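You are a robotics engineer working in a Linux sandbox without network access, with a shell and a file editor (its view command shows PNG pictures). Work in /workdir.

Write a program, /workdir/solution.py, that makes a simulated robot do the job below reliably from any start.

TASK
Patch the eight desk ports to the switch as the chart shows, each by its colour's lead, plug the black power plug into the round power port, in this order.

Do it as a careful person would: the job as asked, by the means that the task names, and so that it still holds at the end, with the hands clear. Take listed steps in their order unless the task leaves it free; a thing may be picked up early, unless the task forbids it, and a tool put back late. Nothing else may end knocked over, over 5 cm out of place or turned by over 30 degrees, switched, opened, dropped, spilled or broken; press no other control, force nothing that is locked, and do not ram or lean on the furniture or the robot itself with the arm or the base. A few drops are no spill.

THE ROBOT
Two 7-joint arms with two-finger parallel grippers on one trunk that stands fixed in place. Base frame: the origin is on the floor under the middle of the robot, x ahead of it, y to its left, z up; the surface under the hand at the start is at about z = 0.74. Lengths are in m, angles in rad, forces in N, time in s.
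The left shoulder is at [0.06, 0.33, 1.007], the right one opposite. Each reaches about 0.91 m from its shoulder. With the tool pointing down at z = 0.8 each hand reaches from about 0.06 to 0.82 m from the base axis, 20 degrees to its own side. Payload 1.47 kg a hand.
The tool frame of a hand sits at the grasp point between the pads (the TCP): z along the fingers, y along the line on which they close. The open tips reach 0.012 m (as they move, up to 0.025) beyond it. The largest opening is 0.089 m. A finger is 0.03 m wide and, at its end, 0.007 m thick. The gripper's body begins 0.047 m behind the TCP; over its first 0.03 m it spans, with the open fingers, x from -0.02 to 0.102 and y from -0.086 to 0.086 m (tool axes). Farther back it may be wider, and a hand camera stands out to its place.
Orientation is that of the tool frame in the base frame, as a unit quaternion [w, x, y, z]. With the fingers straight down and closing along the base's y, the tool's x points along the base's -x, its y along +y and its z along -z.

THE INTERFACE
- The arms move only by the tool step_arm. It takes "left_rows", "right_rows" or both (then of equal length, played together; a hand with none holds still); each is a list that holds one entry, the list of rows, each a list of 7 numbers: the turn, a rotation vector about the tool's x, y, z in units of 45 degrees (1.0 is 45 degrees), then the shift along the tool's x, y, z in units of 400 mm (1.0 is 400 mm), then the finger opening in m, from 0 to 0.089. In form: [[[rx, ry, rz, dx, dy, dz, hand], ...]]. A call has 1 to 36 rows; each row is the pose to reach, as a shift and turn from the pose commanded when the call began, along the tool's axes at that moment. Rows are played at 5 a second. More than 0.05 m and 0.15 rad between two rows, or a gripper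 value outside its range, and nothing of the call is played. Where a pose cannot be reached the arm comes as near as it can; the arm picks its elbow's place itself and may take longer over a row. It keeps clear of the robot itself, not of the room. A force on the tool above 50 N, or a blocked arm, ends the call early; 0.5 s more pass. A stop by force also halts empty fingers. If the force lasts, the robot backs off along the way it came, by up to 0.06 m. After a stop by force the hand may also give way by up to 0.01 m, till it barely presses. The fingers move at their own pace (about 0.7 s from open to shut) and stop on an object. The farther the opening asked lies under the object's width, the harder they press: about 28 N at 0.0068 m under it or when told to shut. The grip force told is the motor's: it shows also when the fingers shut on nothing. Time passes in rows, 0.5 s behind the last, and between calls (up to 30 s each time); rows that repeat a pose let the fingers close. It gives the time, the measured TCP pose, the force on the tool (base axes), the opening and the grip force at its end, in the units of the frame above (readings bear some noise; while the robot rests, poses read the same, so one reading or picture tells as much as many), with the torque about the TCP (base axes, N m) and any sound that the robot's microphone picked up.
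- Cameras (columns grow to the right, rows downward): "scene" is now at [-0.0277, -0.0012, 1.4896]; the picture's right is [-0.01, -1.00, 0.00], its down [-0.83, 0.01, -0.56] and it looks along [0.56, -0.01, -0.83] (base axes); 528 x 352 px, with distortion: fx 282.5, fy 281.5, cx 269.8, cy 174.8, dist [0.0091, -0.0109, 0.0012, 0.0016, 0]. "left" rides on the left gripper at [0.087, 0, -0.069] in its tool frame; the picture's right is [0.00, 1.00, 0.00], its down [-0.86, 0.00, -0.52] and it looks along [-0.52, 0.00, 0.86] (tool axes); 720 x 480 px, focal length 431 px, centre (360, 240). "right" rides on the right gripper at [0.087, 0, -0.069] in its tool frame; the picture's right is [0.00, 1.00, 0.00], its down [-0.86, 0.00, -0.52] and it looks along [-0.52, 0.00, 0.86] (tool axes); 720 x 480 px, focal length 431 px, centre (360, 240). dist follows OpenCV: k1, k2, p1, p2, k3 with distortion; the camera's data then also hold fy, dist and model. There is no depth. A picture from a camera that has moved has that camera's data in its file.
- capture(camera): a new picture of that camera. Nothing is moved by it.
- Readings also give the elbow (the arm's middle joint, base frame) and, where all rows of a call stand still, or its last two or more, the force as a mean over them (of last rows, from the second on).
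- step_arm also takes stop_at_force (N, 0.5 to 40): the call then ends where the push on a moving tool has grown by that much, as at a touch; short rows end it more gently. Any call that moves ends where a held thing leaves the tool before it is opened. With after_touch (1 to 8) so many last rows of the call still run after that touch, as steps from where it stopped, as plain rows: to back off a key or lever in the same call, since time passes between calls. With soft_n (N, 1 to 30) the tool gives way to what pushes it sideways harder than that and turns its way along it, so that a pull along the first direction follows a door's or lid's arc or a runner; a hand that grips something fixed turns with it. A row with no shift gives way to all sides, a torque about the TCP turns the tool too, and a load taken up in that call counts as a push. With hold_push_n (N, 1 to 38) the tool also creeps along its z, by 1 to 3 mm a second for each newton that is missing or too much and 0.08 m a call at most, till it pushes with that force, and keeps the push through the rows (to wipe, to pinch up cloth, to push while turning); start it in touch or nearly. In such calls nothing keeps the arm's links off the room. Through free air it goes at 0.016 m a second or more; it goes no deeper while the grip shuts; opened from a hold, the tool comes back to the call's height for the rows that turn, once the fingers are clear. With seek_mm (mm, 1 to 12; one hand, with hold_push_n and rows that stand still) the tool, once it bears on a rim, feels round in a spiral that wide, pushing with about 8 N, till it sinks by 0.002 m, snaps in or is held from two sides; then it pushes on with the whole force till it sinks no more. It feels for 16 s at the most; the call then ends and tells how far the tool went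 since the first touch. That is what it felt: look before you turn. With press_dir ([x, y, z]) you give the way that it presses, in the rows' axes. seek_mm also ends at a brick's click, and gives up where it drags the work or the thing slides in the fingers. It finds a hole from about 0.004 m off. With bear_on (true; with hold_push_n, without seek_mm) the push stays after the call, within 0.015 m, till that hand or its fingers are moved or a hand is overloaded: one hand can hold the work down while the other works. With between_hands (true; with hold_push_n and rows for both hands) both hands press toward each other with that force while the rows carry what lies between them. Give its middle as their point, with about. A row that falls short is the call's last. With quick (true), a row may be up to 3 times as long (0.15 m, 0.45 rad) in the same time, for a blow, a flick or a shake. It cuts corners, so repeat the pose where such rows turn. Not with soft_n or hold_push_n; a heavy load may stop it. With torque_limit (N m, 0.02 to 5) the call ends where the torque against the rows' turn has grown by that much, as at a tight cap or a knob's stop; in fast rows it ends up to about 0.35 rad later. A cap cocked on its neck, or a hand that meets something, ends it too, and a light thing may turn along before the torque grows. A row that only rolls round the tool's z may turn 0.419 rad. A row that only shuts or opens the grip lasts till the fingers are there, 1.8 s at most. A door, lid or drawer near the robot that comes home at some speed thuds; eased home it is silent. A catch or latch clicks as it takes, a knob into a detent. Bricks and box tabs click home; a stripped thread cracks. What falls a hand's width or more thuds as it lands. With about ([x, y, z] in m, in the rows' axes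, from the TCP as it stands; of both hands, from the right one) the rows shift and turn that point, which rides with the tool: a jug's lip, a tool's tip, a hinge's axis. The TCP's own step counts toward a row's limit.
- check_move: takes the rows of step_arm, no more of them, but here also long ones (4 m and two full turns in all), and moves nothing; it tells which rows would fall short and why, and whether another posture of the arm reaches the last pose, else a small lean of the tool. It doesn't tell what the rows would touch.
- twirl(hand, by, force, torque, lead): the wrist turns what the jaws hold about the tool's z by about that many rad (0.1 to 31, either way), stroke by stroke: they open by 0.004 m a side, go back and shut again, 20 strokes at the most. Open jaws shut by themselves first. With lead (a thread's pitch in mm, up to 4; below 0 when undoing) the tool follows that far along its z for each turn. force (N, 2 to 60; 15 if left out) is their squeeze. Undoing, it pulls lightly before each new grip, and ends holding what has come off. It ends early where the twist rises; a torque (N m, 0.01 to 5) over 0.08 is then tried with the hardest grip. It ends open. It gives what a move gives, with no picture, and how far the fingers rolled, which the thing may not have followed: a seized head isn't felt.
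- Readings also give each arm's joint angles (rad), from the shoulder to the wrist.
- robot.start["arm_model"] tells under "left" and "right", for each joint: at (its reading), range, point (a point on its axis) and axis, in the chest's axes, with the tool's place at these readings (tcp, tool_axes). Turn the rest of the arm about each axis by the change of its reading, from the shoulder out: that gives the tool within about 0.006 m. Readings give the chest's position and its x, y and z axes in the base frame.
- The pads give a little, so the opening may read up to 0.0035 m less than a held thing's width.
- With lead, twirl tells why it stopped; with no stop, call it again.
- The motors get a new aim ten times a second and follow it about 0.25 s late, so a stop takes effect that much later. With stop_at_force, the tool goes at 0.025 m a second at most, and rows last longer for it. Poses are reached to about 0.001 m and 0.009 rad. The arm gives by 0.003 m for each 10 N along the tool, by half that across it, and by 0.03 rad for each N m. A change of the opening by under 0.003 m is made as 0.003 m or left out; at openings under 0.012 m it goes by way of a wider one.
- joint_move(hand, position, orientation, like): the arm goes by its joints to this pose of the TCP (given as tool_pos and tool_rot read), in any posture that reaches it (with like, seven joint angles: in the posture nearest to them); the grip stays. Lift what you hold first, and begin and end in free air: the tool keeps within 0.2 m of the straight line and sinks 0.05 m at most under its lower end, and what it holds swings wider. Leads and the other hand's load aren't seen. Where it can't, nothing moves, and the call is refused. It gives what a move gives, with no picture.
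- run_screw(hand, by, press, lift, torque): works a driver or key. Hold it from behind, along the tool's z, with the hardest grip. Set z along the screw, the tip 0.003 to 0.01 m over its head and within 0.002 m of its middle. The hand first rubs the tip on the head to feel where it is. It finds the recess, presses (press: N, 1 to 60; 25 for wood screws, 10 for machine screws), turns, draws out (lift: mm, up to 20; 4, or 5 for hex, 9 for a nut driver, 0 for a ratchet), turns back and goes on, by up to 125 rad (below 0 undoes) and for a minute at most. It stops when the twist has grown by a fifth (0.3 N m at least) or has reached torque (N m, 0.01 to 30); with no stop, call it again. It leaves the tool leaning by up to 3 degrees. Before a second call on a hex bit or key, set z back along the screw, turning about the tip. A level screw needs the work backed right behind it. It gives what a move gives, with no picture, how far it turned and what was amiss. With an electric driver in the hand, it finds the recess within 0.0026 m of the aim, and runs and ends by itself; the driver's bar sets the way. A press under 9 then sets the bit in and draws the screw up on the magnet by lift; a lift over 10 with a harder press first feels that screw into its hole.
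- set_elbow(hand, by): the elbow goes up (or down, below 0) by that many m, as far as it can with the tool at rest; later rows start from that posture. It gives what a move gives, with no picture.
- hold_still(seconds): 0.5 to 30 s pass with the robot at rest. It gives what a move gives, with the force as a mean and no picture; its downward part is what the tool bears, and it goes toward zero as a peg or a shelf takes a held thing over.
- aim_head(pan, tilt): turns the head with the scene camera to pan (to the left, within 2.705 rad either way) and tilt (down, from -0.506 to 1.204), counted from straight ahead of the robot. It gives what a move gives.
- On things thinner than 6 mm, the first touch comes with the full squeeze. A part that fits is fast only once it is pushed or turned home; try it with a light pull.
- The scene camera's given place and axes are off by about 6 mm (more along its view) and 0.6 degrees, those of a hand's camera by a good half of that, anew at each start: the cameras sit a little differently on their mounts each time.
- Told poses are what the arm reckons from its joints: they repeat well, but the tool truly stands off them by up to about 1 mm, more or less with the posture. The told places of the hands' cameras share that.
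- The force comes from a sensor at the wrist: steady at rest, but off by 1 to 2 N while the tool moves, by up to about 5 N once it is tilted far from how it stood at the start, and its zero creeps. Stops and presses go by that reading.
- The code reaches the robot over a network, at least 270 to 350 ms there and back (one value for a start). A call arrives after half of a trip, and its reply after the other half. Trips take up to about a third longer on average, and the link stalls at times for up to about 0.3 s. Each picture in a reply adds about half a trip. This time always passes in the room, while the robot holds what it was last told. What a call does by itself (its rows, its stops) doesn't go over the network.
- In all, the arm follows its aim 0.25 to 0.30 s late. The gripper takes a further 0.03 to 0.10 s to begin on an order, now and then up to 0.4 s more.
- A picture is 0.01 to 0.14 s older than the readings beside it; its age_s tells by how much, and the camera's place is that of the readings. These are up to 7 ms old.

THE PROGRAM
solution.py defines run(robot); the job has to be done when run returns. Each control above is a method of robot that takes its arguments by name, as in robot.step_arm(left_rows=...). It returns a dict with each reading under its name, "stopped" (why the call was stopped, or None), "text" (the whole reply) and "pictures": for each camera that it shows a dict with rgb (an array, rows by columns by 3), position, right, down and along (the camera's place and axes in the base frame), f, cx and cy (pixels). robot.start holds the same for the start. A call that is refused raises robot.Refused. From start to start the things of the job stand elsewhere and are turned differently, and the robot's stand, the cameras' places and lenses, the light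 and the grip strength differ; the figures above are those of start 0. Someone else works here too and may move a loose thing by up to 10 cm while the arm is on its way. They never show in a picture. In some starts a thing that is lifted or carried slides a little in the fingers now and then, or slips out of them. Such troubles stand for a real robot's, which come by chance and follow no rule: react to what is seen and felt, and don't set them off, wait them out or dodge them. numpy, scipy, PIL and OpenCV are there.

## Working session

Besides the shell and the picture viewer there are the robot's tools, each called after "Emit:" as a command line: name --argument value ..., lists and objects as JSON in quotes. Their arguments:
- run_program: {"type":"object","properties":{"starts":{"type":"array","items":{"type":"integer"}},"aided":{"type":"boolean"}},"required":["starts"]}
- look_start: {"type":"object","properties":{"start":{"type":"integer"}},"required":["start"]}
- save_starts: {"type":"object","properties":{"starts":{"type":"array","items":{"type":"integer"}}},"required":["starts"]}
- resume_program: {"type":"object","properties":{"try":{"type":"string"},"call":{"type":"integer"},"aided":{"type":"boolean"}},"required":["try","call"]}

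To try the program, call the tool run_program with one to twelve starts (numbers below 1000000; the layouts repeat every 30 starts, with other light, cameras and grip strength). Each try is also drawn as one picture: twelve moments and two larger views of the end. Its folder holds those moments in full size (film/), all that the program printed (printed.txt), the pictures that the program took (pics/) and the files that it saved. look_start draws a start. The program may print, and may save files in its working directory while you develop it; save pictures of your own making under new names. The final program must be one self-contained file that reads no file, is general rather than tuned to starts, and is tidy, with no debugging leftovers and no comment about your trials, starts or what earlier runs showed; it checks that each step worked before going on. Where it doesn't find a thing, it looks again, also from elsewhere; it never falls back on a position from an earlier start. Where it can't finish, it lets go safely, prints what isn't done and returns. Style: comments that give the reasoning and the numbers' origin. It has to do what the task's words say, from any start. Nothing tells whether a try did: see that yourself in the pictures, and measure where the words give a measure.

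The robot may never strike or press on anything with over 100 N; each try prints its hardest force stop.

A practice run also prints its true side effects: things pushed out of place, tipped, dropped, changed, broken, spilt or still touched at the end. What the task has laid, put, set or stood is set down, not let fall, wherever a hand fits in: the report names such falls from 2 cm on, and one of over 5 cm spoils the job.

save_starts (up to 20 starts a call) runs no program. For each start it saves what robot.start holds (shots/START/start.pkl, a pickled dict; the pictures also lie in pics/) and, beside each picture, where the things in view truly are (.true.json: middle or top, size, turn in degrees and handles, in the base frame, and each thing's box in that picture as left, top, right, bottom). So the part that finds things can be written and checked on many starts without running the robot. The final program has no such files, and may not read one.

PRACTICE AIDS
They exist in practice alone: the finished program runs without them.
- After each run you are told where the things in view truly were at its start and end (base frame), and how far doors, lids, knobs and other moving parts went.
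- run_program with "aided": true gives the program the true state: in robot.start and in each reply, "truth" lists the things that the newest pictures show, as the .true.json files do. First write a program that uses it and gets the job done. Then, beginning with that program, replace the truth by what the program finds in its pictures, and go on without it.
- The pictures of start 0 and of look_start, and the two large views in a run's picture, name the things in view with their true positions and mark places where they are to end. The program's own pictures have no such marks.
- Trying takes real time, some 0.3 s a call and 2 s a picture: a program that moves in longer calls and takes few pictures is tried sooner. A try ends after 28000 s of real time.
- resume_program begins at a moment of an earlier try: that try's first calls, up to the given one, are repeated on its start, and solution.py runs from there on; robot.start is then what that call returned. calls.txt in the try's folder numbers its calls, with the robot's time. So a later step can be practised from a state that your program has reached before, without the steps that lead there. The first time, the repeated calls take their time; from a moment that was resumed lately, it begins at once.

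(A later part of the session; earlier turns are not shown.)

```bash
cd /workdir && ls && wc -l src/*.py && cat src/a_head.py src/b_view.py src/f_plan.py
```

```text
build.sh
dev
mont.py
pics
runs
sh2.py
shots
show.py
solution.py
src
start0
sum.sh
tr.sh
trace.txt
v
   64 src/a_head.py
   53 src/b_view.py
   69 src/c_rack.py
   51 src/d_calib.py
   37 src/e_colour.py
  246 src/f_plan.py
  191 src/g_arm.py
  477 src/h_job.py
 1188 total
import collections
import functools
import itertools
from dataclasses import dataclass, replace

import cv2
import numpy as np
from scipy import ndimage
from scipy.optimize import least_squares, linear_sum_assignment
from scipy.spatial.transform import Rotation

TABLE = 0.74
UP = np.array([0.0, 0.0, 1.0])

PITCH = 0.030
PORT_Y = (3.5 - np.arange(8)) * PITCH
SWITCH_Z, PANEL_X, PANEL_Z, POWER_Y = 0.032, 0.105, 0.085, -0.145
RACK_LEFT, RACK_RIGHT = 0.140, -0.170
SWITCH_TOP, PANEL_TOP, PANEL_DEPTH = 0.055, 0.120, 0.045


def rot(axis, angle):
    return Rotation.from_euler(axis, angle).as_matrix()


def unit(angle):
    return np.stack([np.cos(angle), np.sin(angle), np.zeros_like(angle)], -1)


def wrap(angle):
    return (angle + np.pi) % (2 * np.pi) - np.pi


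def grid(xs, ys, zs):
    return np.array(list(itertools.product(np.atleast_1d(xs), np.atleast_1d(ys), np.atleast_1d(zs))))


class Frame:
    def __init__(self, origin, axes):
        self.origin, self.axes = np.array(origin, float), np.array(axes, float)

    @classmethod
    def level(cls, x, y, z, yaw):
        return cls([x, y, z], rot("z", yaw))

    @property
    def yaw(self):
        return np.arctan2(self.axes[1, 0], self.axes[0, 0])

    def out(self, points):
        return np.asarray(points) @ self.axes.T + self.origin

    def into(self, points):
        return (np.asarray(points) - self.origin) @ self.axes

    def __mul__(self, other):
        return Frame(self.out(other.origin), self.axes @ other.axes)

    def inverse(self):
        return Frame(-self.origin @ self.axes, self.axes.T)


def nudge(six):
    return Frame(six[:3], Rotation.from_rotvec(six[3:]).as_matrix())


class View:
    def __init__(self, picture, error=np.zeros(6), opening=None):
        self.rgb = picture["rgb"].astype(np.float32)
        axes = np.array([picture["right"], picture["down"], picture["along"]]).T
        self.told = Frame(picture["position"], Rotation.from_matrix(axes).as_matrix())
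        self.pose = self.told * nudge(error)
        self.focal = np.array([picture["f"], picture.get("fy", picture["f"])])
        self.centre = np.array([picture["cx"], picture["cy"]]) - 0.5
        self.dist = picture.get("dist")
        self.log = np.log(self.rgb.mean(axis=2) + 8)
        self.free = np.ones(self.log.shape, np.float32)
        if opening is not None:
            self.mask_fingers(opening)

    def mask_fingers(self, opening):
        for side in (-1, 1):
            inner = opening / 2 - 0.003
            corners = grid([-0.018, 0.018], side * np.array([inner, inner + 0.013]), [-0.04, tip_reach(opening) + 0.003])
            knuckle = grid([-0.018, 0.018], side * (inner + 0.035), -0.035)
            points = MOUNT.into(np.vstack([corners, knuckle]))
            hull = cv2.convexHull((points[:, :2] / points[:, 2:] * self.focal + self.centre).astype(np.int32))
            cv2.fillConvexPoly(self.free, hull, 0)
        self.free = cv2.erode(self.free, np.ones((15, 15), np.uint8))

    def project(self, points, pose=None):
        p = (pose or self.pose).into(points)
        xy = p[..., :2] / np.maximum(p[..., 2:], 1e-3)
        if self.dist is not None:
            r2 = np.minimum((xy ** 2).sum(-1, keepdims=True), 2.0)
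            xy = xy * (1 + self.dist[0] * r2 + self.dist[1] * r2 ** 2)
        return xy * self.focal + self.centre

    def on_level(self, pixels, z):
        xy = (np.asarray(pixels, float) - self.centre) / self.focal
        rays = np.concatenate([xy, np.ones_like(xy[..., :1])], -1) @ self.pose.axes.T
        return self.pose.origin + rays * ((z - self.pose.origin[2]) / rays[..., 2:])


def sample(image, pixels):
    flat = np.clip(pixels.reshape(-1, 2), -10, 1e4).astype(np.float32)
    count = len(flat)
    flat = np.vstack([flat, np.zeros((-count % 1024, 2), np.float32)]).reshape(-1, 1024, 2)
    values = cv2.remap(image, flat, None, cv2.INTER_LINEAR, borderMode=cv2.BORDER_CONSTANT)
    return values.reshape(-1, *image.shape[2:])[:count].reshape(*pixels.shape[:-1], *image.shape[2:])


def tip_reach(opening):
    return 0.025 - 0.013 * (opening / 0.089) ** 2


MOUNT = Frame([0.0866, 0.0, -0.0686], np.array([[0, 1, 0], [-0.85592, 0, -0.51711], [-0.51711, 0, 0.85592]]).T)


FRONT_EDGE, LEFT_EDGE = -0.20, 0.455
TRAIL_STEP = 0.004
SOLIDS = np.array([[[0.0, RACK_RIGHT, 0], [PANEL_X, RACK_LEFT, SWITCH_TOP]],
                   [[PANEL_X, RACK_RIGHT, 0], [PANEL_X + PANEL_DEPTH, RACK_LEFT, PANEL_TOP]],
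                   [[PANEL_X + PANEL_DEPTH, -0.04, 0], [0.45, 0.015, 0.04]],
                   [[0.30, -0.41, 0], [0.45, -0.31, 0.04]]])
CHART_STEPS = np.array([[[max(0.0, on_chart(0, z)[0, 0]) - 0.005, -0.215, 0], [0.2, 0.215, z + 0.09]] for z in (0.02, 0.11, 0.19, 0.27)])


def rack_distance(point):
    return np.linalg.norm((point - np.clip(point, SOLIDS[0, 0], SOLIDS[1, 1]))[:2])


@dataclass(frozen=True)
class Shape:
    width: float
    height: float
    nose_width: float
    rear: float = -0.013
    front: float = 0.010
    tip: float = 0.023
    boot: float = -0.023


PATCH_PLUG = Shape(0.014, 0.012, 0.012)
POWER_PLUG = Shape(0.012, 0.012, 0.0055, tip=0.0195, boot=-0.021)


def shape_of(colour):
    return POWER_PLUG if colour == "black" else PATCH_PLUG


@dataclass
class Sighting:
    place: Frame
    score: float


class Plan:
    CELL = 0.001
    CORNER = np.array([-0.24, -0.66])
    SIZE = (540, 1280)

    def __init__(self, view, rack, solids, floor=0.0):
        self.floor, self.level = floor, floor + 0.006
        self.eye = rack.into(view.pose.origin)
        cells = np.array([[0, 0], [0, 100], [100, 0], [100, 100]], float)
        rays = view.pose.into(rack.out(self.points(cells, self.level)))
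        lens = np.array([[view.focal[0], 0, view.centre[0]], [0, view.focal[1], view.centre[1]], [0, 0, 1]])
        homography = lens @ np.array([(rays[2] - rays[0]) / 100, (rays[1] - rays[0]) / 100, rays[0]]).T

        def flatten(image):
            return cv2.warpPerspective(image, homography, self.SIZE[::-1], flags=cv2.INTER_LINEAR | cv2.WARP_INVERSE_MAP)

        rows, cols = np.indices(self.SIZE)
        depth = homography[2, 0] * cols + homography[2, 1] * rows + homography[2, 2]
        seen = ((flatten(view.free) > 0.99) & (depth > 0) & (depth < 0.55)).astype(np.uint8)
        seen[:round((FRONT_EDGE - self.CORNER[0]) / self.CELL)] = 0
        self.table = seen.copy()
        if floor:
            top = np.zeros_like(seen)
            self.fill(top, self.outline(SOLIDS[0, 0] + floor * UP, SOLIDS[0, 1]), 1)
            seen &= top
        for low, high in solids:
            for image in [self.table, seen] if high[2] > floor else [self.table]:
                self.fill(image, self.outline(low - 0.003, high + 0.003), 0)
        self.seen = seen > 0
        rgb = flatten(cv2.GaussianBlur(view.rgb, (0, 0), 0.7))
        plain = rgb[::4, ::4][self.table[::4, ::4] > 0] if self.table[::4, ::4].any() else view.rgb.reshape(-1, 3)
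        self.grey = np.median(plain, axis=0)
        self.rgb = rgb / self.grey
        self.labels = tint_labels(self.rgb)
        value = self.rgb.mean(2)
        bare = (self.seen & (cv2.dilate(self.labels, np.ones((9, 9), np.uint8)) == 0)).astype(np.float32)
        ground = np.where(bare, value, cv2.blur(value * bare, (61, 61)) / np.maximum(cv2.blur(bare, (61, 61)), 1e-3))
        contrast = value / np.maximum(cv2.medianBlur(np.clip(ground * 100, 0, 255).astype(np.uint8), 51) / 100, 0.05)
        neutral = (self.labels == 0) & (np.ptp(self.rgb, axis=2) < 0.2)
        self.contrast = contrast  # DEBUG
        self.labels[neutral & (contrast > 1.27)] = LABEL["white"]
        self.labels[neutral & (contrast < 0.6) & (cols * self.CELL + self.CORNER[1] < LEFT_EDGE)] = LABEL["black"]
        self.labels[~self.seen] = 0
        self.sightings = {}

    def points(self, cells, z):
        xy = np.asarray(cells)[..., ::-1] * self.CELL + self.CORNER
        return np.concatenate([xy, np.full_like(xy[..., :1], z)], -1)

    def cells(self, points):
        drop = np.maximum(self.eye[2] - points[..., 2:], 0.02)
        xy = self.eye[:2] + (points[..., :2] - self.eye[:2]) * (self.eye[2] - self.level) / drop
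        return ((xy - self.CORNER) / self.CELL)[..., ::-1]

    def outline(self, low, high, place=None):
        corners = grid(*np.array([low, high]).T)
        return self.cells(corners if place is None else place.out(corners))

    @staticmethod
    def fill(image, cells, value):
        cv2.fillConvexPoly(image, cv2.convexHull(np.round(cells * 16).astype(np.int32)), value, shift=4)

    def plug_parts(self, shape, place, corner, size):
        def draw(x0, x1, width, z0, z1):
            mask = np.zeros((size, size), np.uint8)
            thin = np.array([self.CELL, self.CELL, 0]) / 2
            self.fill(mask, self.outline([x0, -width / 2, z0] + thin, [x1, width / 2, z1] - thin, place) - corner, 1)
            return mask

        axis = shape.height / 2
        body = draw(shape.rear, shape.front, shape.width, 0, shape.height)
        boot = draw(shape.boot, shape.rear, shape.width * 0.4, axis - 0.001, axis + 0.001) & ~body
        cable = draw(shape.boot - 0.01, shape.boot, shape.width * 0.2, axis - 0.001, axis) & ~body
        nose = draw(shape.front, shape.tip, shape.nose_width, axis - shape.nose_width / 3, axis + shape.nose_width / 3) & ~body
        return body, boot, cable, nose

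    def template(self, colour, place, corner, size):
        body, boot, cable, nose = self.plug_parts(shape_of(colour), place, corner, size)
        wide = np.ones((7, 7), np.uint8)
        beside = cv2.dilate(body | boot, wide) & ~(body | boot | nose | cv2.dilate(cable, wide))
        ahead = nose if colour in TINTS else cv2.dilate(nose, wide) & ~(nose | body | beside)
        parts = ((body, 0.65), (boot, 0.2), (cable, 0.15), (beside, -0.7), (ahead, -0.4))
        return sum(mask * np.float32(weight / max(mask.sum(), 1)) for mask, weight in parts)

    def things(self, colour):
        things = (self.labels > 0) & ((self.labels != LABEL["black"]) | (colour == "black"))
        return cv2.morphologyEx(things.astype(np.uint8), cv2.MORPH_OPEN, np.ones((2, 2), np.uint8))

    def share(self, image, place, xs, ys, z):
        points = grid(np.arange(*xs, self.CELL), np.arange(*ys, self.CELL), z)
        return sample(np.asarray(image, np.float32), self.cells(place.out(points))).mean()

    def finger_room(self, colour, place):
        shape, things = shape_of(colour), self.things(colour)
        others = things & (self.labels != LABEL[colour]) & (self.labels != LABEL["white"] if colour == "black" else 1)
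        if self.share(others, place, (shape.boot, shape.front - 0.002), (-0.003, 0.003), 0.009) > 0.06:
            return None
        itself = np.zeros(self.SIZE, np.uint8)
        self.fill(itself, self.outline([shape.rear - 0.002, -shape.width / 2 - 0.002, 0], [shape.tip, shape.width / 2 + 0.002, 0.013], place), 1)
        things &= ~itself
        thick = cv2.morphologyEx(things, cv2.MORPH_OPEN, np.ones((9, 9), np.uint8))
        for neighbour in [plug for name in LABEL for plug in self.plugs(name)]:
            if np.linalg.norm(neighbour.place.origin - place.origin) > 0.008:
                self.fill(thick, self.outline([shape.front, -0.005, 0.002], [shape.tip, 0.005, 0.01], neighbour.place), 1)
        sides = np.array([(-0.022, -0.009), (0.009, 0.022)])
        crowd, aside = min((max(self.share(thick, place, (-0.024, 0.003), ys + aside, 0.008) for ys in sides) + 8 * abs(aside), aside)
                           for aside in (0.0, -0.0025, 0.0025))
        if crowd > 0.1:
            return None
        over_cable = max(self.share(things & ~thick, place, (-0.024, 0.010), ys + aside, 0.002) for ys in sides) > 0.02
        return aside, 0.0052 if over_cable else 0.0025

    def trail(self, colour, place):
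        own = cv2.GaussianBlur((self.labels == LABEL[colour]).astype(np.float32), (0, 0), 1.0)
        point, heading, turns = place.origin * [1, 1, 0] + (self.floor + 0.002) * UP, place.yaw, np.linspace(-0.6, 0.6, 25)
        points, found = [], 0
        while len(points) < min(found + 8, 110):
            points.append(point)
            cover = sample(own, self.cells(point + unit(heading + turns)[:, None] * np.arange(0.002, 0.013, 0.002)[:, None])).mean(1)
            k = (cover - 0.25 * turns ** 2).argmax()
            if cover[k] > 0.25:
                heading, found = heading + turns[k], len(points)
            point = point + TRAIL_STEP * unit(heading)
        return np.array(points[:found]).reshape(-1, 3)

    def trails(self, colour):
        own = cv2.blur((self.labels == LABEL[colour]).astype(np.float32), (3, 3))
        seeds, trails = self.points(np.argwhere(own > 0.7)[:, ::-1], self.floor), []
        for _ in range(12):
            if len(seeds):
                seed = seeds[len(seeds) // 2]
                place, _ = self.on_cable(colour, seed, np.arange(0, np.pi, 0.2))
                ahead, behind = (self.trail(colour, place * Frame.level(0, 0, 0, turn)) for turn in (0, np.pi))
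                trails.append(np.vstack([behind[:0:-1], ahead]))
                seeds = seeds[np.linalg.norm(seeds[:, None] - np.vstack([seed, trails[-1]]), axis=2).min(1) > 0.008]
        return [trail for trail in trails if len(trail) > 12]

    def lying_on(self, colour):
        trails = self.trails(colour)
        if not trails:
            return {}
        cells = self.cells(np.vstack([np.linspace(trail[:-1], trail[1:], 4, endpoint=False).reshape(-1, 3) for trail in trails]))
        masks = {name: cv2.morphologyEx((self.labels == LABEL[name]).astype(np.float32), cv2.MORPH_OPEN, np.ones((2, 2))) for name in COLOURS}
        return {name: sample(mask, cells).sum() for name, mask in masks.items() if name != colour}

    def twin_side(self, colour, plug):
        twins = [other.place for other in self.plugs(colour) if other is not plug]
        if twins:
            ahead = plug.place.axes[:, 0] + twins[0].axes[:, 0]
            return np.sign(np.cross(ahead, twins[0].origin - plug.place.origin)[2])
        own = self.labels == LABEL[colour]
        left, right = (self.share(own, plug.place, (-0.08, 0.03), ys, 0.002) for ys in [(0.009, 0.06), (-0.06, -0.009)])
        return np.sign(left - right) if abs(left - right) > 0.01 else 0

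    def on_cable(self, colour, point, headings):
        own = cv2.GaussianBlur((self.labels == LABEL[colour]).astype(np.float32), (0, 0), 1.0)
        places = [Frame.level(*point[:2], self.floor, heading) * Frame.level(0, aside, 0, 0)
                  for heading in headings for aside in np.arange(-0.008, 0.0081, 0.001)]
        line = grid(np.arange(-0.012, 0.0121, 0.002), 0, 0.002)
        cover = sample(own, self.cells(np.array([place.out(line) for place in places]))).mean(1)
        return places[cover.argmax()], cover.max()

    def pinches(self, colour, trail):
        own, blocked = (self.labels == LABEL[colour]).astype(np.float32), (self.things(colour) | ~self.seen).astype(np.float32)
        for k in range(3, len(trail) - 3):
            place = Frame.level(*trail[k, :2], self.floor, np.arctan2(*(trail[k - 3] - trail[k + 3])[1::-1]))
            crowd = max(self.share(blocked, place, (-0.017, 0.017), ys, 0.002) for ys in [(-0.018, -0.005), (0.005, 0.018)])
            if crowd < 0.15 and self.share(own, place, (-0.012, 0.012), (-0.001, 0.001), 0.002) > 0.65:
                yield place, k * TRAIL_STEP, crowd

    def plugs(self, colour):
        if colour not in self.sightings:
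            self.sightings[colour] = self.match_plugs(colour)
        return self.sightings[colour]

    def match_plugs(self, colour):
        own = self.labels == LABEL[colour]
        thick = cv2.morphologyEx(own.astype(np.uint8), cv2.MORPH_OPEN, cv2.getStructuringElement(cv2.MORPH_ELLIPSE, (8, 8)))
        half, play = 42, 14
        padded = cv2.GaussianBlur(np.pad(own.astype(np.float32), half + play), (0, 0), 0.7)
        found = []
        for _ in range(8):
            weight = cv2.blur(thick.astype(np.float32), (15, 15))
            row, col = np.unravel_index(weight.argmax(), weight.shape)
            if weight[row, col] < 0.25:
                break
            window = padded[row:row + 2 * (half + play) + 1, col:col + 2 * (half + play) + 1]
            middle = self.points([col, row], self.floor)

            def best(headings):
                fits = []
                for heading in headings:
                    model = self.template(colour, Frame.level(*middle, heading), [col - half, row - half], 2 * half + 1)
                    _, score, _, at = cv2.minMaxLoc(cv2.matchTemplate(window, model, cv2.TM_CCORR))
                    fits.append((score, heading, np.array(at) - play))
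                return max(fits, key=lambda fit: fit[0])

            score, heading, shift = best(best(np.arange(0, 2 * np.pi, 0.17))[1] + np.arange(-0.12, 0.13, 0.02))
            place = Frame.level(*self.points(np.array([col, row]) + shift, self.floor), heading)
            cv2.circle(thick, (int(col), int(row)), 7, 0, -1)
            if score > 0.66:
                self.fill(thick, self.outline([-0.02, -0.008, 0], [0.024, 0.008, 0.012], place), 0)
                found.append(Sighting(place, score))
        found.sort(key=lambda plug: -plug.score)
        return [plug for k, plug in enumerate(found)
                if all(np.linalg.norm(plug.place.origin - other.place.origin) > 0.012 for other in found[:k])][:2]
```

```bash
cd /workdir && cat src/g_arm.py
```

```text
DOWN = np.diag([-1.0, 1.0, -1.0])
OPEN = 0.089
TRAVEL_Z = TABLE + 0.18
REST_JOINTS = [-0.75, -0.6, 0.0, 2.3, 0.0, 1.4, -2.7]


def stance(point, yaw=0.0, pitch=0.0, roll=0.0):
    return np.array([*point, yaw, pitch, roll], float)


def tool_frame(pose):
    return Frame(pose[:3], rot("z", pose[3]) @ rot("y", -pose[4]) @ rot("x", pose[5]) @ DOWN)


def pose_of(frame, near_yaw):
    yaw, lean, roll = Rotation.from_matrix(frame.axes @ DOWN).as_euler("ZYX")
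    return stance(frame.origin, near_yaw + wrap(yaw - near_yaw), -lean, roll)


def shifted(pose, by):
    return pose + np.r_[by, 0, 0, 0]


def at_height(pose, z):
    return shifted(pose, (z - pose[2]) * UP)


@functools.lru_cache
def hand_points(opening):
    xs = [-0.015, 0.0, 0.015]
    reach = [(0.02, 0.008), (0.0, 0.014), (-0.02, 0.028), (-0.035, 0.045)]
    fingers = [grid(xs, np.outer([-1, 1], opening / 2 + np.array([0.002, out])).ravel(), z) for z, out in reach]
    body = grid([-0.02, 0.02], np.linspace(-0.078, 0.078, 9), [-0.047, -0.075])
    camera = grid(np.linspace(0.03, 0.11, 5), [-0.025, 0.025], [-0.047, -0.075])
    ring = unit(np.arange(0, 2 * np.pi, np.pi / 8))
    wrist = [radius * ring + z * UP for radius, z in [(0.042, -0.08), (0.055, -0.11), (0.065, -0.18), (0.065, -0.25)]]
    return np.vstack([*fingers, body, camera, *wrist])


class Arm:
    def __init__(self, robot, name):
        self.robot, self.name = robot, name
        self.side = 1 if name == "left" else -1
        self.shoulder = np.array([0.06, 0.33 * self.side, 1.007])
        self.reading = robot.start
        self.aim = pose_of(self.frame, 0.0)
        self.opening = min(OPEN, self.width)
        self.error = np.zeros(6)
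        self.rack = None
        self.solids = np.vstack([SOLIDS, CHART_STEPS + [0.18, 0.235, 0]])
        self.parked = False
        self.heard = ""

    @property
    def frame(self):
        w, x, y, z = self.reading[self.name + "_tool_rot"]
        return Frame(self.reading[self.name + "_tool_pos"], Rotation.from_quat([x, y, z, w]).as_matrix())

    @property
    def pose(self):
        return pose_of(self.frame, self.aim[3])

    @property
    def width(self):
        return self.reading[self.name + "_gripper_width"]

    @property
    def force(self):
        return np.array(self.reading[self.name + "_contact_force"])

    def azimuth(self, point):
        return np.arctan2(*(point[:2] - self.shoulder[:2])[::-1])

    def bearing(self, pose):
        arm = tool_frame(pose).into(self.shoulder) + [0, 0, 0.247]
        stretch = np.hypot(arm[2], np.hypot(arm[0], arm[1]) - 0.076)
        rough = pose[3] - self.azimuth(pose)
        return stretch, self.side * (rough + wrap(np.arctan2(arm[1], arm[0]) - rough))

    def reaches(self, pose):
        stretch, turn = self.bearing(pose)
        swing = np.arccos(np.clip((0.351 ** 2 + stretch ** 2 - 0.298 ** 2) / (2 * 0.351 * stretch), -1, 1))
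        return 0.15 < stretch < 0.635 and 0.1 - 0.6 * min(swing, 0.8) < turn < 6.05

    def strain(self, pose):
        turn = self.bearing(pose)[1]
        return 4 * max(0, 0.2 - turn) + 0.15 * max(0, turn - 3.3) + max(0, -self.side * pose[1])

    @property
    def contorted(self):
        return abs(self.reading[self.name + "_joint angles"][2]) > 1.2

    def at(self, point, yaw=0.0, pitch=0.0, roll=0.0):
        return stance(self.rack.out(point), self.rack.yaw + yaw, pitch, roll)

    def clears(self, pose, opening, between_plugs=False):
        hand = hand_points(opening)
        points = self.rack.into(tool_frame(pose).out(hand))[:, None] + np.array([0, 0.012, 0.03])[:, None, None, None] * UP
        inside = ((points > self.solids[:, 0] - 0.004) & (points < self.solids[:, 1] + 0.004)).all(-1).any(0)
        if between_plugs:
            inside[hand[:, 2] > -0.04, len(SOLIDS) + len(CHART_STEPS):] = False
        return not inside.any()

    def can_follow(self, *ways):
        poses = self.path(ways, 0.5, 1.0)
        answer = self.robot.check_move(**{self.name + "_rows": [self.rows(poses, self.opening)]})
        note("   check", answer["text"][:200])  # DEBUG
        return "would fall short" not in answer["text"]

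    def rows(self, poses, opening):
        base = tool_frame(self.aim).inverse()
        moves = [base * tool_frame(p) for p in poses]
        return [[*(Rotation.from_matrix(m.axes).as_rotvec() / (np.pi / 4)).tolist(), *(m.origin / 0.4).tolist(), float(opening)]
                for m in moves]

    def play(self, poses, opening=None, **options):
        self.opening = self.opening if opening is None else opening
        self.parked = False
        for first in range(0, len(poses), 36):
            part = poses[first:first + 36]
            self.reading = self.robot.step_arm(**{self.name + "_rows": [self.rows(part, self.opening)]}, **options)
            self.aim = part[-1]
            self.heard += str(self.reading.get("heard") or "")
            trace(self)  # DEBUG
            miss = self.pose - self.aim
            short = np.linalg.norm(miss[:3]) > 0.006 + np.linalg.norm(self.force) / 1500 or np.abs(miss[3:]).max() > 0.07
            if self.reading["stopped"] or short:
                self.aim = self.pose
                return False
        return True

    def path(self, ways, step, turn=0.13):
        poses, here = [], self.aim
        for way in ways:
            if way is not ways[-1] and np.abs(way - here).max() < 1e-4:
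                continue
            count = max(1, int(np.ceil(max(np.linalg.norm(way[:3] - here[:3]) / step, np.abs(way[3:] - here[3:]).sum() / turn))))
            poses += [here + (way - here) * k / count for k in range(1, count + 1)]
            here = way
        return poses

    def move(self, *ways, step=0.04, opening=None, **options):
        return self.play(self.path(ways, step), opening, **options)

    def settle(self, pose):
        miss = self.pose - pose
        if np.abs(miss[:3]).max() > 0.0006 or np.abs(miss[3:]).max() > 0.012:
            self.aim = self.pose
            self.move(pose)

    def jaws(self, opening):
        self.play([self.aim], opening)

    def ways_to(self, pose):
        top = max(TRAVEL_Z, min(self.aim[2], pose[2]))
        return [at_height(self.aim, max(top, self.aim[2])), at_height(pose, max(top, pose[2])), pose]

    def travel(self, pose, opening=OPEN):
        self.aim = self.pose
        if self.move(*self.ways_to(pose), opening=opening):
            return True
        self.park()
        return self.move(*self.ways_to(pose), opening=opening)

    def park(self):
        if self.parked:
            return
        rest = stance([0.27, 0.56 * self.side, 1.05], 1.2 * self.side)
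        x, y, z, w = Rotation.from_matrix(tool_frame(rest).axes).as_quat()
        self.aim = self.pose
        nearer = max(0.0, np.linalg.norm(self.aim[:2] - self.shoulder[:2]) - 0.55) * unit(self.azimuth(self.aim))
        clear = at_height(self.aim, max(self.aim[2], 0.9))
        for ways in ([clear, at_height(shifted(clear, -nearer), 1.0)], [(clear + rest) / 2], [rest]):
            self.move(*ways)
            try:
                self.reading = self.robot.joint_move(hand=self.name, position=rest[:3].tolist(), orientation=[w, x, y, z], like=REST_JOINTS)
            except self.robot.Refused:
                note("   !refused")  # DEBUG
                continue
            self.aim = rest
            break
        self.parked = True
        trace(self)  # DEBUG

    def look(self):
        reply = self.robot.capture(camera=self.name)
        view = View(reply["pictures"][self.name], self.error, self.width)
        record(self, reply, view)  # DEBUG
        return view
```

```bash
cd /workdir && sed -n 1,420p src/h_job.py
```

```text
TIP = 0.0245
GRIP_BACK = 0.011
PLUG_AXIS = 0.006
CARRY_Z = TABLE + 0.11
CLEAR_Z = TABLE + 0.16
SNAG = 10.0


@dataclass
class Grip:
    arm: Arm
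    pose: np.ndarray
    place: Frame
    opening: float
    cost: float = 0.0
    direct: bool = False
    on_cable: bool = False
    twin_side: float = 0.0

    def moved(self, spot):
        point = spot.out(self.place.into(self.arm.rack.into(self.pose[:3])))
        return stance(self.arm.rack.out(point), self.pose[3] + wrap(spot.yaw - self.place.yaw), *self.pose[4:])

    def holding(self, centre, heading, roll=0.0):
        rack = self.arm.rack
        offset = tool_frame(self.pose).into(rack.out(self.place.out(PLUG_AXIS * UP))) * [1, 0, 1]
        yaw = self.pose[3] + wrap(heading - self.place.yaw)
        pose = stance(rack.out(centre), yaw + wrap(2 * (rack.yaw + heading - yaw)) / 2, self.pose[4], roll)
        return shifted(pose, -tool_frame(pose).axes @ offset)

    def seating(self, shape, port, depth):
        return self.holding(port + [depth - shape.tip, 0, 0], 0.0)


def grip_pose(arm, point, yaw, pitch, roll, tips, opening):
    pose = arm.at(point, yaw, pitch, roll)
    pose[2] += tips + 0.012 * abs(pitch) + (opening / 2 + 0.004) * abs(roll)
    pose[:3] -= TIP * tool_frame(pose).axes[:, 2]
    return pose


LEANS = sorted([(0, 0), (0.08, 0), (-0.08, 0), (0.15, 0), (-0.15, 0)]
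               + [tuple(size * unit(way)[:2]) for size in (0.1, 0.2, 0.3) for way in np.arange(8) * np.pi / 4],
               key=lambda lean: 3 * abs(lean[0]) + 5 * abs(lean[1]))


def grips_at(arm, place, offset, tips, opening, choices):
    point = place.out(offset)
    for half_turns in range(-2, 4):
        upright = grip_pose(arm, point, place.yaw + np.pi * half_turns, 0, 0, tips, opening)
        stretch, turn = arm.bearing(upright)
        if stretch < 0.72 and -0.6 < turn < 6.3:
            poses = (grip_pose(arm, point, place.yaw + np.pi * half_turns, *lean, tips, opening) for lean in LEANS)
            usable = (pose for pose in poses if arm.reaches(pose) and arm.reaches(shifted(pose, 0.09 * UP)) and arm.clears(pose, opening))
            for pose in itertools.islice(usable, choices):
                yield pose, 3 * abs(pose[4]) + 5 * abs(pose[5]) + 0.3 * (half_turns % 2) + arm.strain(pose)


def seating_strain(grip, shape, port):
    poses = [grip.seating(shape, port + [0, 0, rise], depth) for rise, depth in [(0, 0.02), (0.035, -0.012), (0, 0.009)]]
    if all(map(grip.arm.reaches, poses)) and grip.arm.clears(poses[-1], shape.width, between_plugs=True):
        return grip.arm.strain(poses[0])
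    return None


class Job:
    def __init__(self, robot):
        self.robot = robot
        self.arms = [Arm(robot, "left"), Arm(robot, "right")]
        self.active = self.arms[0]
        self.ports = {"black": [POWER_PORT]}
        self.seated = set()
        self.where = {}
        self.over = collections.Counter()
        self.failed, self.spots = [], []
        self.tip_way = 1

    def use(self, arm):
        for other in self.arms:
            if other is not arm:
                other.park()
        self.active = arm
        return arm

    def measure_rack(self, arm, rack):
        views = []
        for (x, y, z), yaw, pitch in [((-0.13, 0.03, 0.20), 0, 0.45), ((-0.07, 0.05, 0.12), 0, 0.6),
                                      ((-0.05, 0.06, 0.11), 0.7, 0.2), ((-0.04, 0.10, 0.11), 1.3, 0.0)]:
            pose = stance(rack.out([x, arm.side * y, z]), arm.side * yaw, pitch)
            if arm.reaches(pose):
                (arm.move if views else self.use(arm).travel)(pose)
                views.append(arm.look())
                if len(views) == 1:
                    score, rack = fine_rack(views[0], rack)
                    note("fine", score)  # DEBUG
        arm.rack, arm.error = calibrate(views, rack)
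        note("calib", arm.rack.origin, arm.rack.yaw, arm.error)  # DEBUG
        for view in views:
            view.pose = view.told * nudge(arm.error)
        return views

    def read_chart(self, arm):
        for place in ([-0.10, 0.22, 0.24], [-0.06, 0.17, 0.28], [-0.14, 0.27, 0.27]):
            pose = arm.at(place, 0, 0.85)
            pose[3] = max(0, arm.azimuth(pose) + 0.1)
            self.use(arm).travel(pose)
            view = arm.look()
            score, chart = find_chart(view, arm.rack)
            names, doubt = read_swatches([(view, chart)], CHART_SQUARES, grid(0, [-0.004, 0, 0.004], [-0.003, 0.003]))
            note("chart", score, arm.rack.into(chart.origin), names, doubt)  # DEBUG
            if score > 0.8 and doubt < 0.3:
                for hand in self.arms:
                    hand.solids = np.vstack([SOLIDS, CHART_STEPS + arm.rack.into(chart.origin)])
                return names

    def survey(self):
        rack = rough_rack(View(self.robot.start["pictures"]["scene"]))[1]
        for arm in self.arms:
            arm.park()
        sights = []
        for arm in self.arms[::-1]:
            sights += [(view, arm.rack) for view in self.measure_rack(arm, rack)]
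            rack = arm.rack
            if arm.side > 0:
                chart = self.read_chart(arm)
            for x, y in [(0.06, 0.24), (0.06, 0.41), (-0.08, 0.41), (-0.08, 0.22)]:
                self.overview(np.array([x, arm.side * y - 0.015]), arm)
        desks, doubt = read_swatches(sights, PANEL_PORTS, grid(0, [-0.0095, 0, 0.0095], [-0.0095, 0.0095]))
        note(desks, doubt)  # DEBUG
        for colour in COLOURS:
            self.ports[colour] = [SWITCH_PORTS[chart.index(colour)], PANEL_PORTS[desks.index(colour)]]

    def plan_from(self, arm, floor=0.0, view=None):
        return Plan(view or arm.look(), arm.rack, arm.solids, floor)

    def mark_seated(self, colour, end):
        self.seated.add((colour, end))
        for arm in self.arms:
            arm.solids = np.vstack([arm.solids, [self.ports[colour][end] + [[-0.031, -0.007, -0.006], [0, 0.007, 0.006]]]])

    def overview(self, spot, arm=None):
        options = []
        for hand in [arm] if arm else self.arms:
            pose = hand.at([*spot, 0.22])
            pose[3] = hand.side * max(0, hand.side * hand.azimuth(pose) + 0.35)
            pose = shifted(pose, -0.05 * unit(pose[3]))
            away = np.linalg.norm(pose[:2] - hand.shoulder[:2])
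            short = away - np.clip(away, 0.24, 0.64)
            options.append((abs(short) + 0.03 * (hand is not self.active), hand, shifted(pose, -short * unit(hand.azimuth(pose)))))
        _, arm, pose = min(options, key=lambda option: option[0])
        self.use(arm).travel(pose)
        view = arm.look()
        plan = self.plan_from(arm, view=view)
        for colour in LABEL:
            if not any((colour, end) in self.seated for end in (0, 1)):
                plugs = [plug.place.origin[:2] for plug in plan.plugs(colour) if plug.score > 0.7]
                if plugs:
                    self.where[colour] = np.mean(plugs, axis=0)
                for other, length in plan.lying_on(colour).items():
                    self.over[other, colour] = max(self.over[other, colour], length)
        return plan, view

    def side_of(self, colour):
        return 1 if self.where.get(colour, self.ports[colour][0])[1] > -0.015 else -1

    def open_ends(self, colour):
        return [end for end in range(len(self.ports[colour])) if (colour, end) not in self.seated]

    def search(self, colour):
        side = self.side_of(colour)
        spots = [self.where[colour]] if colour in self.where else []
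        spots += [np.array([x, s * y]) for s in (side, -side) for x, y in [(-0.08, 0.24), (0.1, 0.27), (-0.06, 0.03), (-0.06, 0.45), (0.1, 0.45)]]
        best = (0, None)
        for count, spot in enumerate(spots):
            plan, view = self.overview(spot)
            for level in (plan, self.plan_from(self.active, SWITCH_TOP, view)):
                if level.plugs(colour):
                    return level
            best = max(best, (sum(map(len, plan.trails(colour))), plan), key=lambda option: option[0])
            if count >= 3 and best[0] > 20:
                break
        return best[1]

    def next_end(self, colour, twin_side):
        ends = self.open_ends(colour)
        crossing = len(ends) == 2 and twin_side * (self.ports[colour][0][1] - self.ports[colour][1][1]) > 1.5 * PITCH
        return 1 if crossing else ends[0]

    def penalty(self, arm, pose):
        return sum(1.5 for grip in self.failed if grip.arm is arm and np.linalg.norm(grip.pose[:3] - pose[:3]) < 0.015 and abs(grip.pose[3] - pose[3]) < 0.3)

    def plug_grips(self, plan, colour, plug, port):
        shape = shape_of(colour)
        room, opening = plan.finger_room(colour, plug.place), shape.width + 0.009
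        note("   plug", plug.place.origin.round(4), round(plug.place.yaw, 2), round(plug.score, 2), room)  # DEBUG
        for arm in self.arms if room else []:
            aside, tips = room
            for pose, awkward in grips_at(arm, plug.place, [-GRIP_BACK, aside, 0], tips, opening, 7):
                grip = Grip(arm, pose, plug.place, opening, awkward + 10 * tips + 0.1 * (arm is not self.active) + self.penalty(arm, pose))
                yield replace(grip, cost=grip.cost + 1.2)
                strain = seating_strain(grip, shape, port)
                if strain is not None:
                    yield replace(grip, cost=grip.cost + strain + 10 * abs(pose[5]), direct=True)

    def cable_grips(self, plan, colour, place, trail):
        for pinch, far, crowd in sorted(plan.pinches(colour, trail), key=lambda pinch: 8 * pinch[1] + 15 * pinch[2])[:18:3]:
            for arm in self.arms:
                for pose, awkward in grips_at(arm, pinch, [0, 0, 0], 0.0003, 0.016, 1):
                    yield Grip(arm, pose, place, 0.016, 2.2 + awkward + 8 * far + 15 * crowd + self.penalty(arm, pose), on_cable=True)

    def options(self, plan, colour):
        plugs, ends, side = plan.plugs(colour), self.open_ends(colour), self.side_of(colour)
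        for plug in plugs:
            twin_side = plan.twin_side(colour, plug) if len(ends) == 2 else 0
            port = self.ports[colour][self.next_end(colour, twin_side)]
            outer = min(plugs, key=lambda other: -side * other.place.origin[1]).place.origin
            shadowed = len(plugs) == len(ends) == 2 and outer[0] < 0 and side * (outer[1] - port[1]) < 0.05
            trail = plan.trail(colour, plug.place * Frame.level(shape_of(colour).boot, 0, 0, np.pi))
            for grip in itertools.chain(self.plug_grips(plan, colour, plug, port), self.cable_grips(plan, colour, plug.place, trail)):
                if twin_side == -side:
                    extra = 4.0 if grip.direct else 0.0 if shadowed else 2.0
                else:
                    extra = 2.0 * shadowed
                yield replace(grip, cost=grip.cost + extra, twin_side=twin_side)
        exits = [[self.ports[colour][0] - [0.033, 0, 0]], grid(0, np.arange(-0.14, 0.13, 0.01), 0)]
        anchors = [plan.cells(point) for end in range(len(self.ports[colour])) if end not in ends for point in exits[end]]
        for trail in [way for trail in plan.trails(colour) for way in (trail, trail[::-1])]:
            place = Frame.level(*trail[0, :2], plan.floor, np.arctan2(*(trail[0] - trail[5])[1::-1]))
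            nearest = min([np.linalg.norm(plug.place.origin - place.origin) for plug in plugs], default=1.0)
            if nearest > 0.03:
                doubt = 0.5 + 8 * (nearest if len(plugs) >= len(ends) else rack_distance(trail[0]))
                doubt += 3 * any(np.linalg.norm(plan.cells(trail[0]) - cell) < 18 for cell in anchors)
                for grip in self.cable_grips(plan, colour, place, trail):
                    yield replace(grip, cost=grip.cost + doubt)

    def staging(self, plan, grip, colour, port):
        arm, side, start = grip.arm, self.side_of(colour), grip.place.origin
        others = ((plan.things(colour) > 0) & (plan.labels != LABEL[colour]) | ~plan.seen).astype(np.uint8)
        twins = [plug.place for plug in plan.plugs(colour) if np.linalg.norm(plug.place.origin - start) > 0.008]
        for twin in twins:
            plan.fill(others, plan.outline([-0.02, -0.007, 0], [0.023, 0.007, 0.012], twin), 1)
        room = ndimage.distance_transform_edt(others == 0).astype(np.float32) * plan.CELL
        x, y, turn = grid(np.arange(-0.11, 0.1, 0.015), np.arange(-0.45, 0.44, 0.015), [0, -0.4, 0.4, -0.8, 0.8]).T
        spots, heading = np.c_[x, y, 0 * x], grip.place.yaw + turn
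        free = np.min([sample(room, plan.cells(spots + ahead * unit(heading))) for ahead in (-0.04, -0.01, 0.02)], axis=0)
        cost = (np.linalg.norm(spots - start, axis=1) + 0.7 * np.hypot(x + 0.03, y - side * 0.26) + 0.1 * np.abs(turn)
                + 3 * np.maximum(0, 0.04 - free) + 2 * np.maximum(0, 0.2 - np.abs(y + 0.015)))
        for used in self.spots + ([] if grip.direct else [start]):
            cost += 10 * np.maximum(0, 0.05 - np.linalg.norm(spots - used, axis=1))
        for twin in twins:
            cost += 10 * np.maximum(0, 0.025 + grip.twin_side * twin.into(spots)[:, 1]) * abs(grip.twin_side)
        seated = [at for end, at in enumerate(self.ports[colour]) if end not in self.open_ends(colour)]
        if seated:
            free[np.linalg.norm(spots - seated[0] + [0.05, 0, 0], axis=1) > 0.33] = 0
        elif colour != "black":
            tail = spots - 0.12 * unit(heading)
            free[(tail[:, 0] < FRONT_EDGE) | (tail[:, 1] > LEFT_EDGE)] = 0
        home = Frame.level(0, 0, 0, 0)
        inserting = [hand for hand in self.arms for pitch in (0, 0.08, 0.15) if seating_strain(
            Grip(hand, grip_pose(hand, [-GRIP_BACK, 0, 0], 0, pitch, 0, 0.0025, 0), home, 0), shape_of(colour), port) is not None]
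        apart = np.linalg.norm(spots[:, None] - np.clip(spots[:, None], arm.solids[:, 0], arm.solids[:, 1]), axis=2)
        roomy = (apart > np.where(arm.solids[:, 1, 2] > 0.1, 0.125, 0.04)).all(1)
        handy = np.any([np.abs(np.linalg.norm((arm.rack.out(spots) - hand.shoulder)[:, :2], axis=1) - 0.455) < 0.185 for hand in inserting], axis=0)
        for k in sorted(np.flatnonzero((free > 0.02) & roomy & handy), key=cost.__getitem__)[:300]:
            spot = Frame.level(*spots[k], heading[k])
            goal = grip.moved(spot)
            way = np.linspace(goal, grip.pose, 5 if grip.on_cable else 1, endpoint=False)
            if arm.rack.into(goal[:3])[0] > FRONT_EDGE + 0.01 and all(arm.reaches(pose) and arm.clears(pose, grip.opening) for pose in way):
                return spot
        return None

    def choose(self, plan, colour):
        options = sorted(self.options(plan, colour), key=lambda grip: grip.cost)
        plans = [] if plan.floor else [plan]
        for rank, grip in enumerate(options[:25]):
            end = self.next_end(colour, grip.twin_side)
            for wider in (False, True):
                if wider and len(plans) < 2 and not grip.direct:
                    plans.append(self.overview(np.array([-0.03, self.side_of(colour) * 0.28]))[0])
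                spot = next(filter(None, (self.staging(seen, grip, colour, self.ports[colour][end]) for seen in plans[-1 if wider else 0:])), None)
                if spot or grip.direct:
                    return grip, end, spot or grip.place
        return None, None, None

    def second_look(self, grip, colour, port):
        arm = grip.arm
        plan = self.plan_from(arm, grip.place.origin[2])
        if grip.on_cable:
            tips = arm.rack.into(tool_frame(grip.pose).out([0, 0, TIP]))
            heading = grip.pose[3] - arm.rack.yaw
            pinch, cover = plan.on_cable(colour, tips, heading + np.arange(-0.3, 0.31, 0.1))
            change = np.r_[(arm.rack.axes @ (pinch.origin - tips))[:2], 0, wrap(pinch.yaw - heading), 0, 0]
            return replace(grip, pose=grip.pose + change) if cover > 0.45 else None
        options = [(np.linalg.norm(new.pose[:3] - grip.pose[:3]) + 0.05 * np.abs(new.pose[3:] - grip.pose[3:]).sum(), new)
                   for plug in plan.plugs(colour) for new in self.plug_grips(plan, colour, plug, port)
                   if new.arm is arm and (grip.direct or not new.direct)]
        change, new = min(options, key=lambda option: option[0] + 0.004 * option[1].cost, default=(1, None))
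        return new if change < 0.03 else None

    def take(self, grip, colour, port):
        arm = self.use(grip.arm)
        for _ in range(3):
            hover = shifted(grip.pose, 0.1 * UP)
            if not arm.travel(hover, OPEN if arm.clears(hover, OPEN) else 0.04):
                return None
            grip, first = self.second_look(grip, colour, port), grip
            if grip is None:
                return None
            if np.linalg.norm(grip.pose[:3] - first.pose[:3]) < 0.012:
                break
        arm.move(shifted(grip.pose, 0.1 * UP), opening=grip.opening)
        above = shifted(grip.pose, 0.016 * UP)
        if not arm.move(above, step=0.01, stop_at_force=SNAG):
            return None
        arm.settle(above)
        arm.move(grip.pose, step=0.004, stop_at_force=8)
        if arm.pose[2] > grip.pose[2] + 0.004:
            return None
        arm.jaws(0.0)
        return replace(grip, pose=arm.pose) if arm.width > 0.001 else None

    def carry(self, arm, goal, side):
        here, there = arm.rack.into(arm.aim[:3]), arm.rack.into(goal[:3])
        top = max(CARRY_Z, goal[2], arm.aim[2] + 0.01)
        ways = [at_height(arm.aim, top), at_height(goal, top), goal]
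        edge = RACK_LEFT + 0.07 if side > 0 else RACK_RIGHT - 0.07
        beside, across = sorted([here, there], key=lambda point: -side * point[1])
        if side * beside[1] > side * edge - 0.06 > side * across[1]:
            corner = arm.at([-0.06, side * min(side * edge, side * beside[1]), 0])
            corner[3:] = goal[3:] + (0.3 if beside is here else 0.7) * (arm.aim[3:] - goal[3:])
            ways.insert(1, at_height(corner, top))
        return arm.move(*ways, step=0.025, stop_at_force=SNAG)

    def put_down(self, grip, goal, side):
        arm = grip.arm
        for pose in (goal, grip.pose):
            if arm.width > 0.001 and self.carry(arm, shifted(pose, 0.015 * UP), side):
                break
        if arm.width > 0.001:
            arm.move(at_height(arm.aim, pose[2]), step=0.004, stop_at_force=8)

    def let_go(self, arm, opening):
        arm.jaws(opening)
        for _ in range(4):
            slack = arm.force
            if arm.move(at_height(arm.aim, max(arm.aim[2] + 0.03, CLEAR_Z)), step=0.02, stop_at_force=SNAG):
                break
            pull = (arm.force - slack) * [1, 1, 0]
            arm.move(shifted(arm.aim, 0.015 * pull / max(np.linalg.norm(pull), 1)), step=0.01, stop_at_force=SNAG)

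    def insert(self, grip, colour, port, side):
        arm, shape = grip.arm, shape_of(colour)

        def nose(depth, dy=0.0, dz=0.0):
            return grip.seating(shape, port + [0, dy, dz + 0.0005], depth)

        if not arm.can_follow(at_height(arm.aim, CARRY_Z), nose(-0.012, 0, 0.035), nose(0), nose(0.015)):
            return False
        for sweep in (side * 0.06, -side * 0.04) if port[0] == 0 else (0.0,):
            if not arm.reaches(nose(-0.012, sweep, 0.035)):
                sweep /= 3
            if not self.carry(arm, nose(-0.012, sweep, 0.035), side):
                return False
            arm.look()  # DEBUG
            ways = [nose(-0.003, sweep, 0.024), nose(-0.003, 0, 0.024)] if sweep else [nose(-0.01)]
            if arm.move(*ways, nose(-0.004), step=0.012, stop_at_force=SNAG):
                arm.settle(nose(-0.004))
                arm.look()  # DEBUG
                if self.feel_in(arm, nose, shape):
                    return True
            if arm.width < 0.001:
                break
            away = shifted(arm.aim, (-0.012 - (arm.aim - nose(0))[:3] @ arm.rack.axes[:, 0]) * arm.rack.axes[:, 0])
            arm.move(away, at_height(away, nose(0, 0, 0.035)[2]), step=0.012, stop_at_force=2 * SNAG)
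        return False

    def feel_in(self, arm, nose, shape):
        for dy, dz in [(0, 0), (0, 0.0025), (0.002, 0), (-0.002, 0), (0, -0.0025)]:
            if dy or dz:
                arm.move(nose(-0.004, dy, dz))
            arm.heard, rest = "", arm.force
            if not arm.move(nose(0.0055, dy, dz), step=0.004) or arm.width < 0.001:
                return False
            note("  probe", dy, dz, (arm.force - rest).round(1))  # DEBUG
            if (rest - arm.force)[0] < 7.5:
                return self.press_home(arm, nose(shape.tip - shape.front, dy, dz), rest)
            arm.move(nose(-0.004, dy, dz))
        return False

    def press_home(self, arm, home, rest):
        ahead, aside = arm.rack.axes[:, 0], np.zeros(3)
        for beyond in (0.005, 0.010, 0.015):
            arm.move(shifted(home, beyond * (ahead + 0.15 * UP) + aside), step=0.004)
            if "snap" in arm.heard or arm.width < 0.001 or arm.reading["stopped"]:
                break
            load = arm.force - rest
            aside += (load - (load @ ahead) * ahead) / 5000
        arm.move(shifted(arm.aim, (arm.pose[:3] - arm.aim[:3]) * 1.1))
        return "snap" in arm.heard

    def attempt(self, colour):
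        plan = self.search(colour)
        if plan and plan.plugs(colour):
            self.where[colour] = np.mean([plug.place.origin[:2] for plug in plan.plugs(colour)], axis=0)
        grip, end, spot = self.choose(plan, colour) if plan else (None, None, None)
        if grip is None:
            note("   no grip")  # DEBUG
            self.where.pop(colour, None)
            return
        arm, port, shape, side = grip.arm, self.ports[colour][end], shape_of(colour), self.side_of(colour)
        note("   grip", arm.name, grip.pose.round(3), "cost %.2f" % grip.cost, f"direct{end}" * int(grip.direct), "cable" * int(grip.on_cable), "outer" * int(grip.twin_side == -side))  # DEBUG
        note("   spot", spot.origin.round(3), round(spot.yaw, 2))  # DEBUG
        held = self.take(grip, colour, port)
        if held is None:
            note("   not taken")  # DEBUG
            self.failed.append(grip)
        elif held.on_cable:
            if not arm.move(*(shifted(pose, 0.005 * UP) for pose in (held.pose, held.moved(spot))), step=0.01, stop_at_force=6):
```

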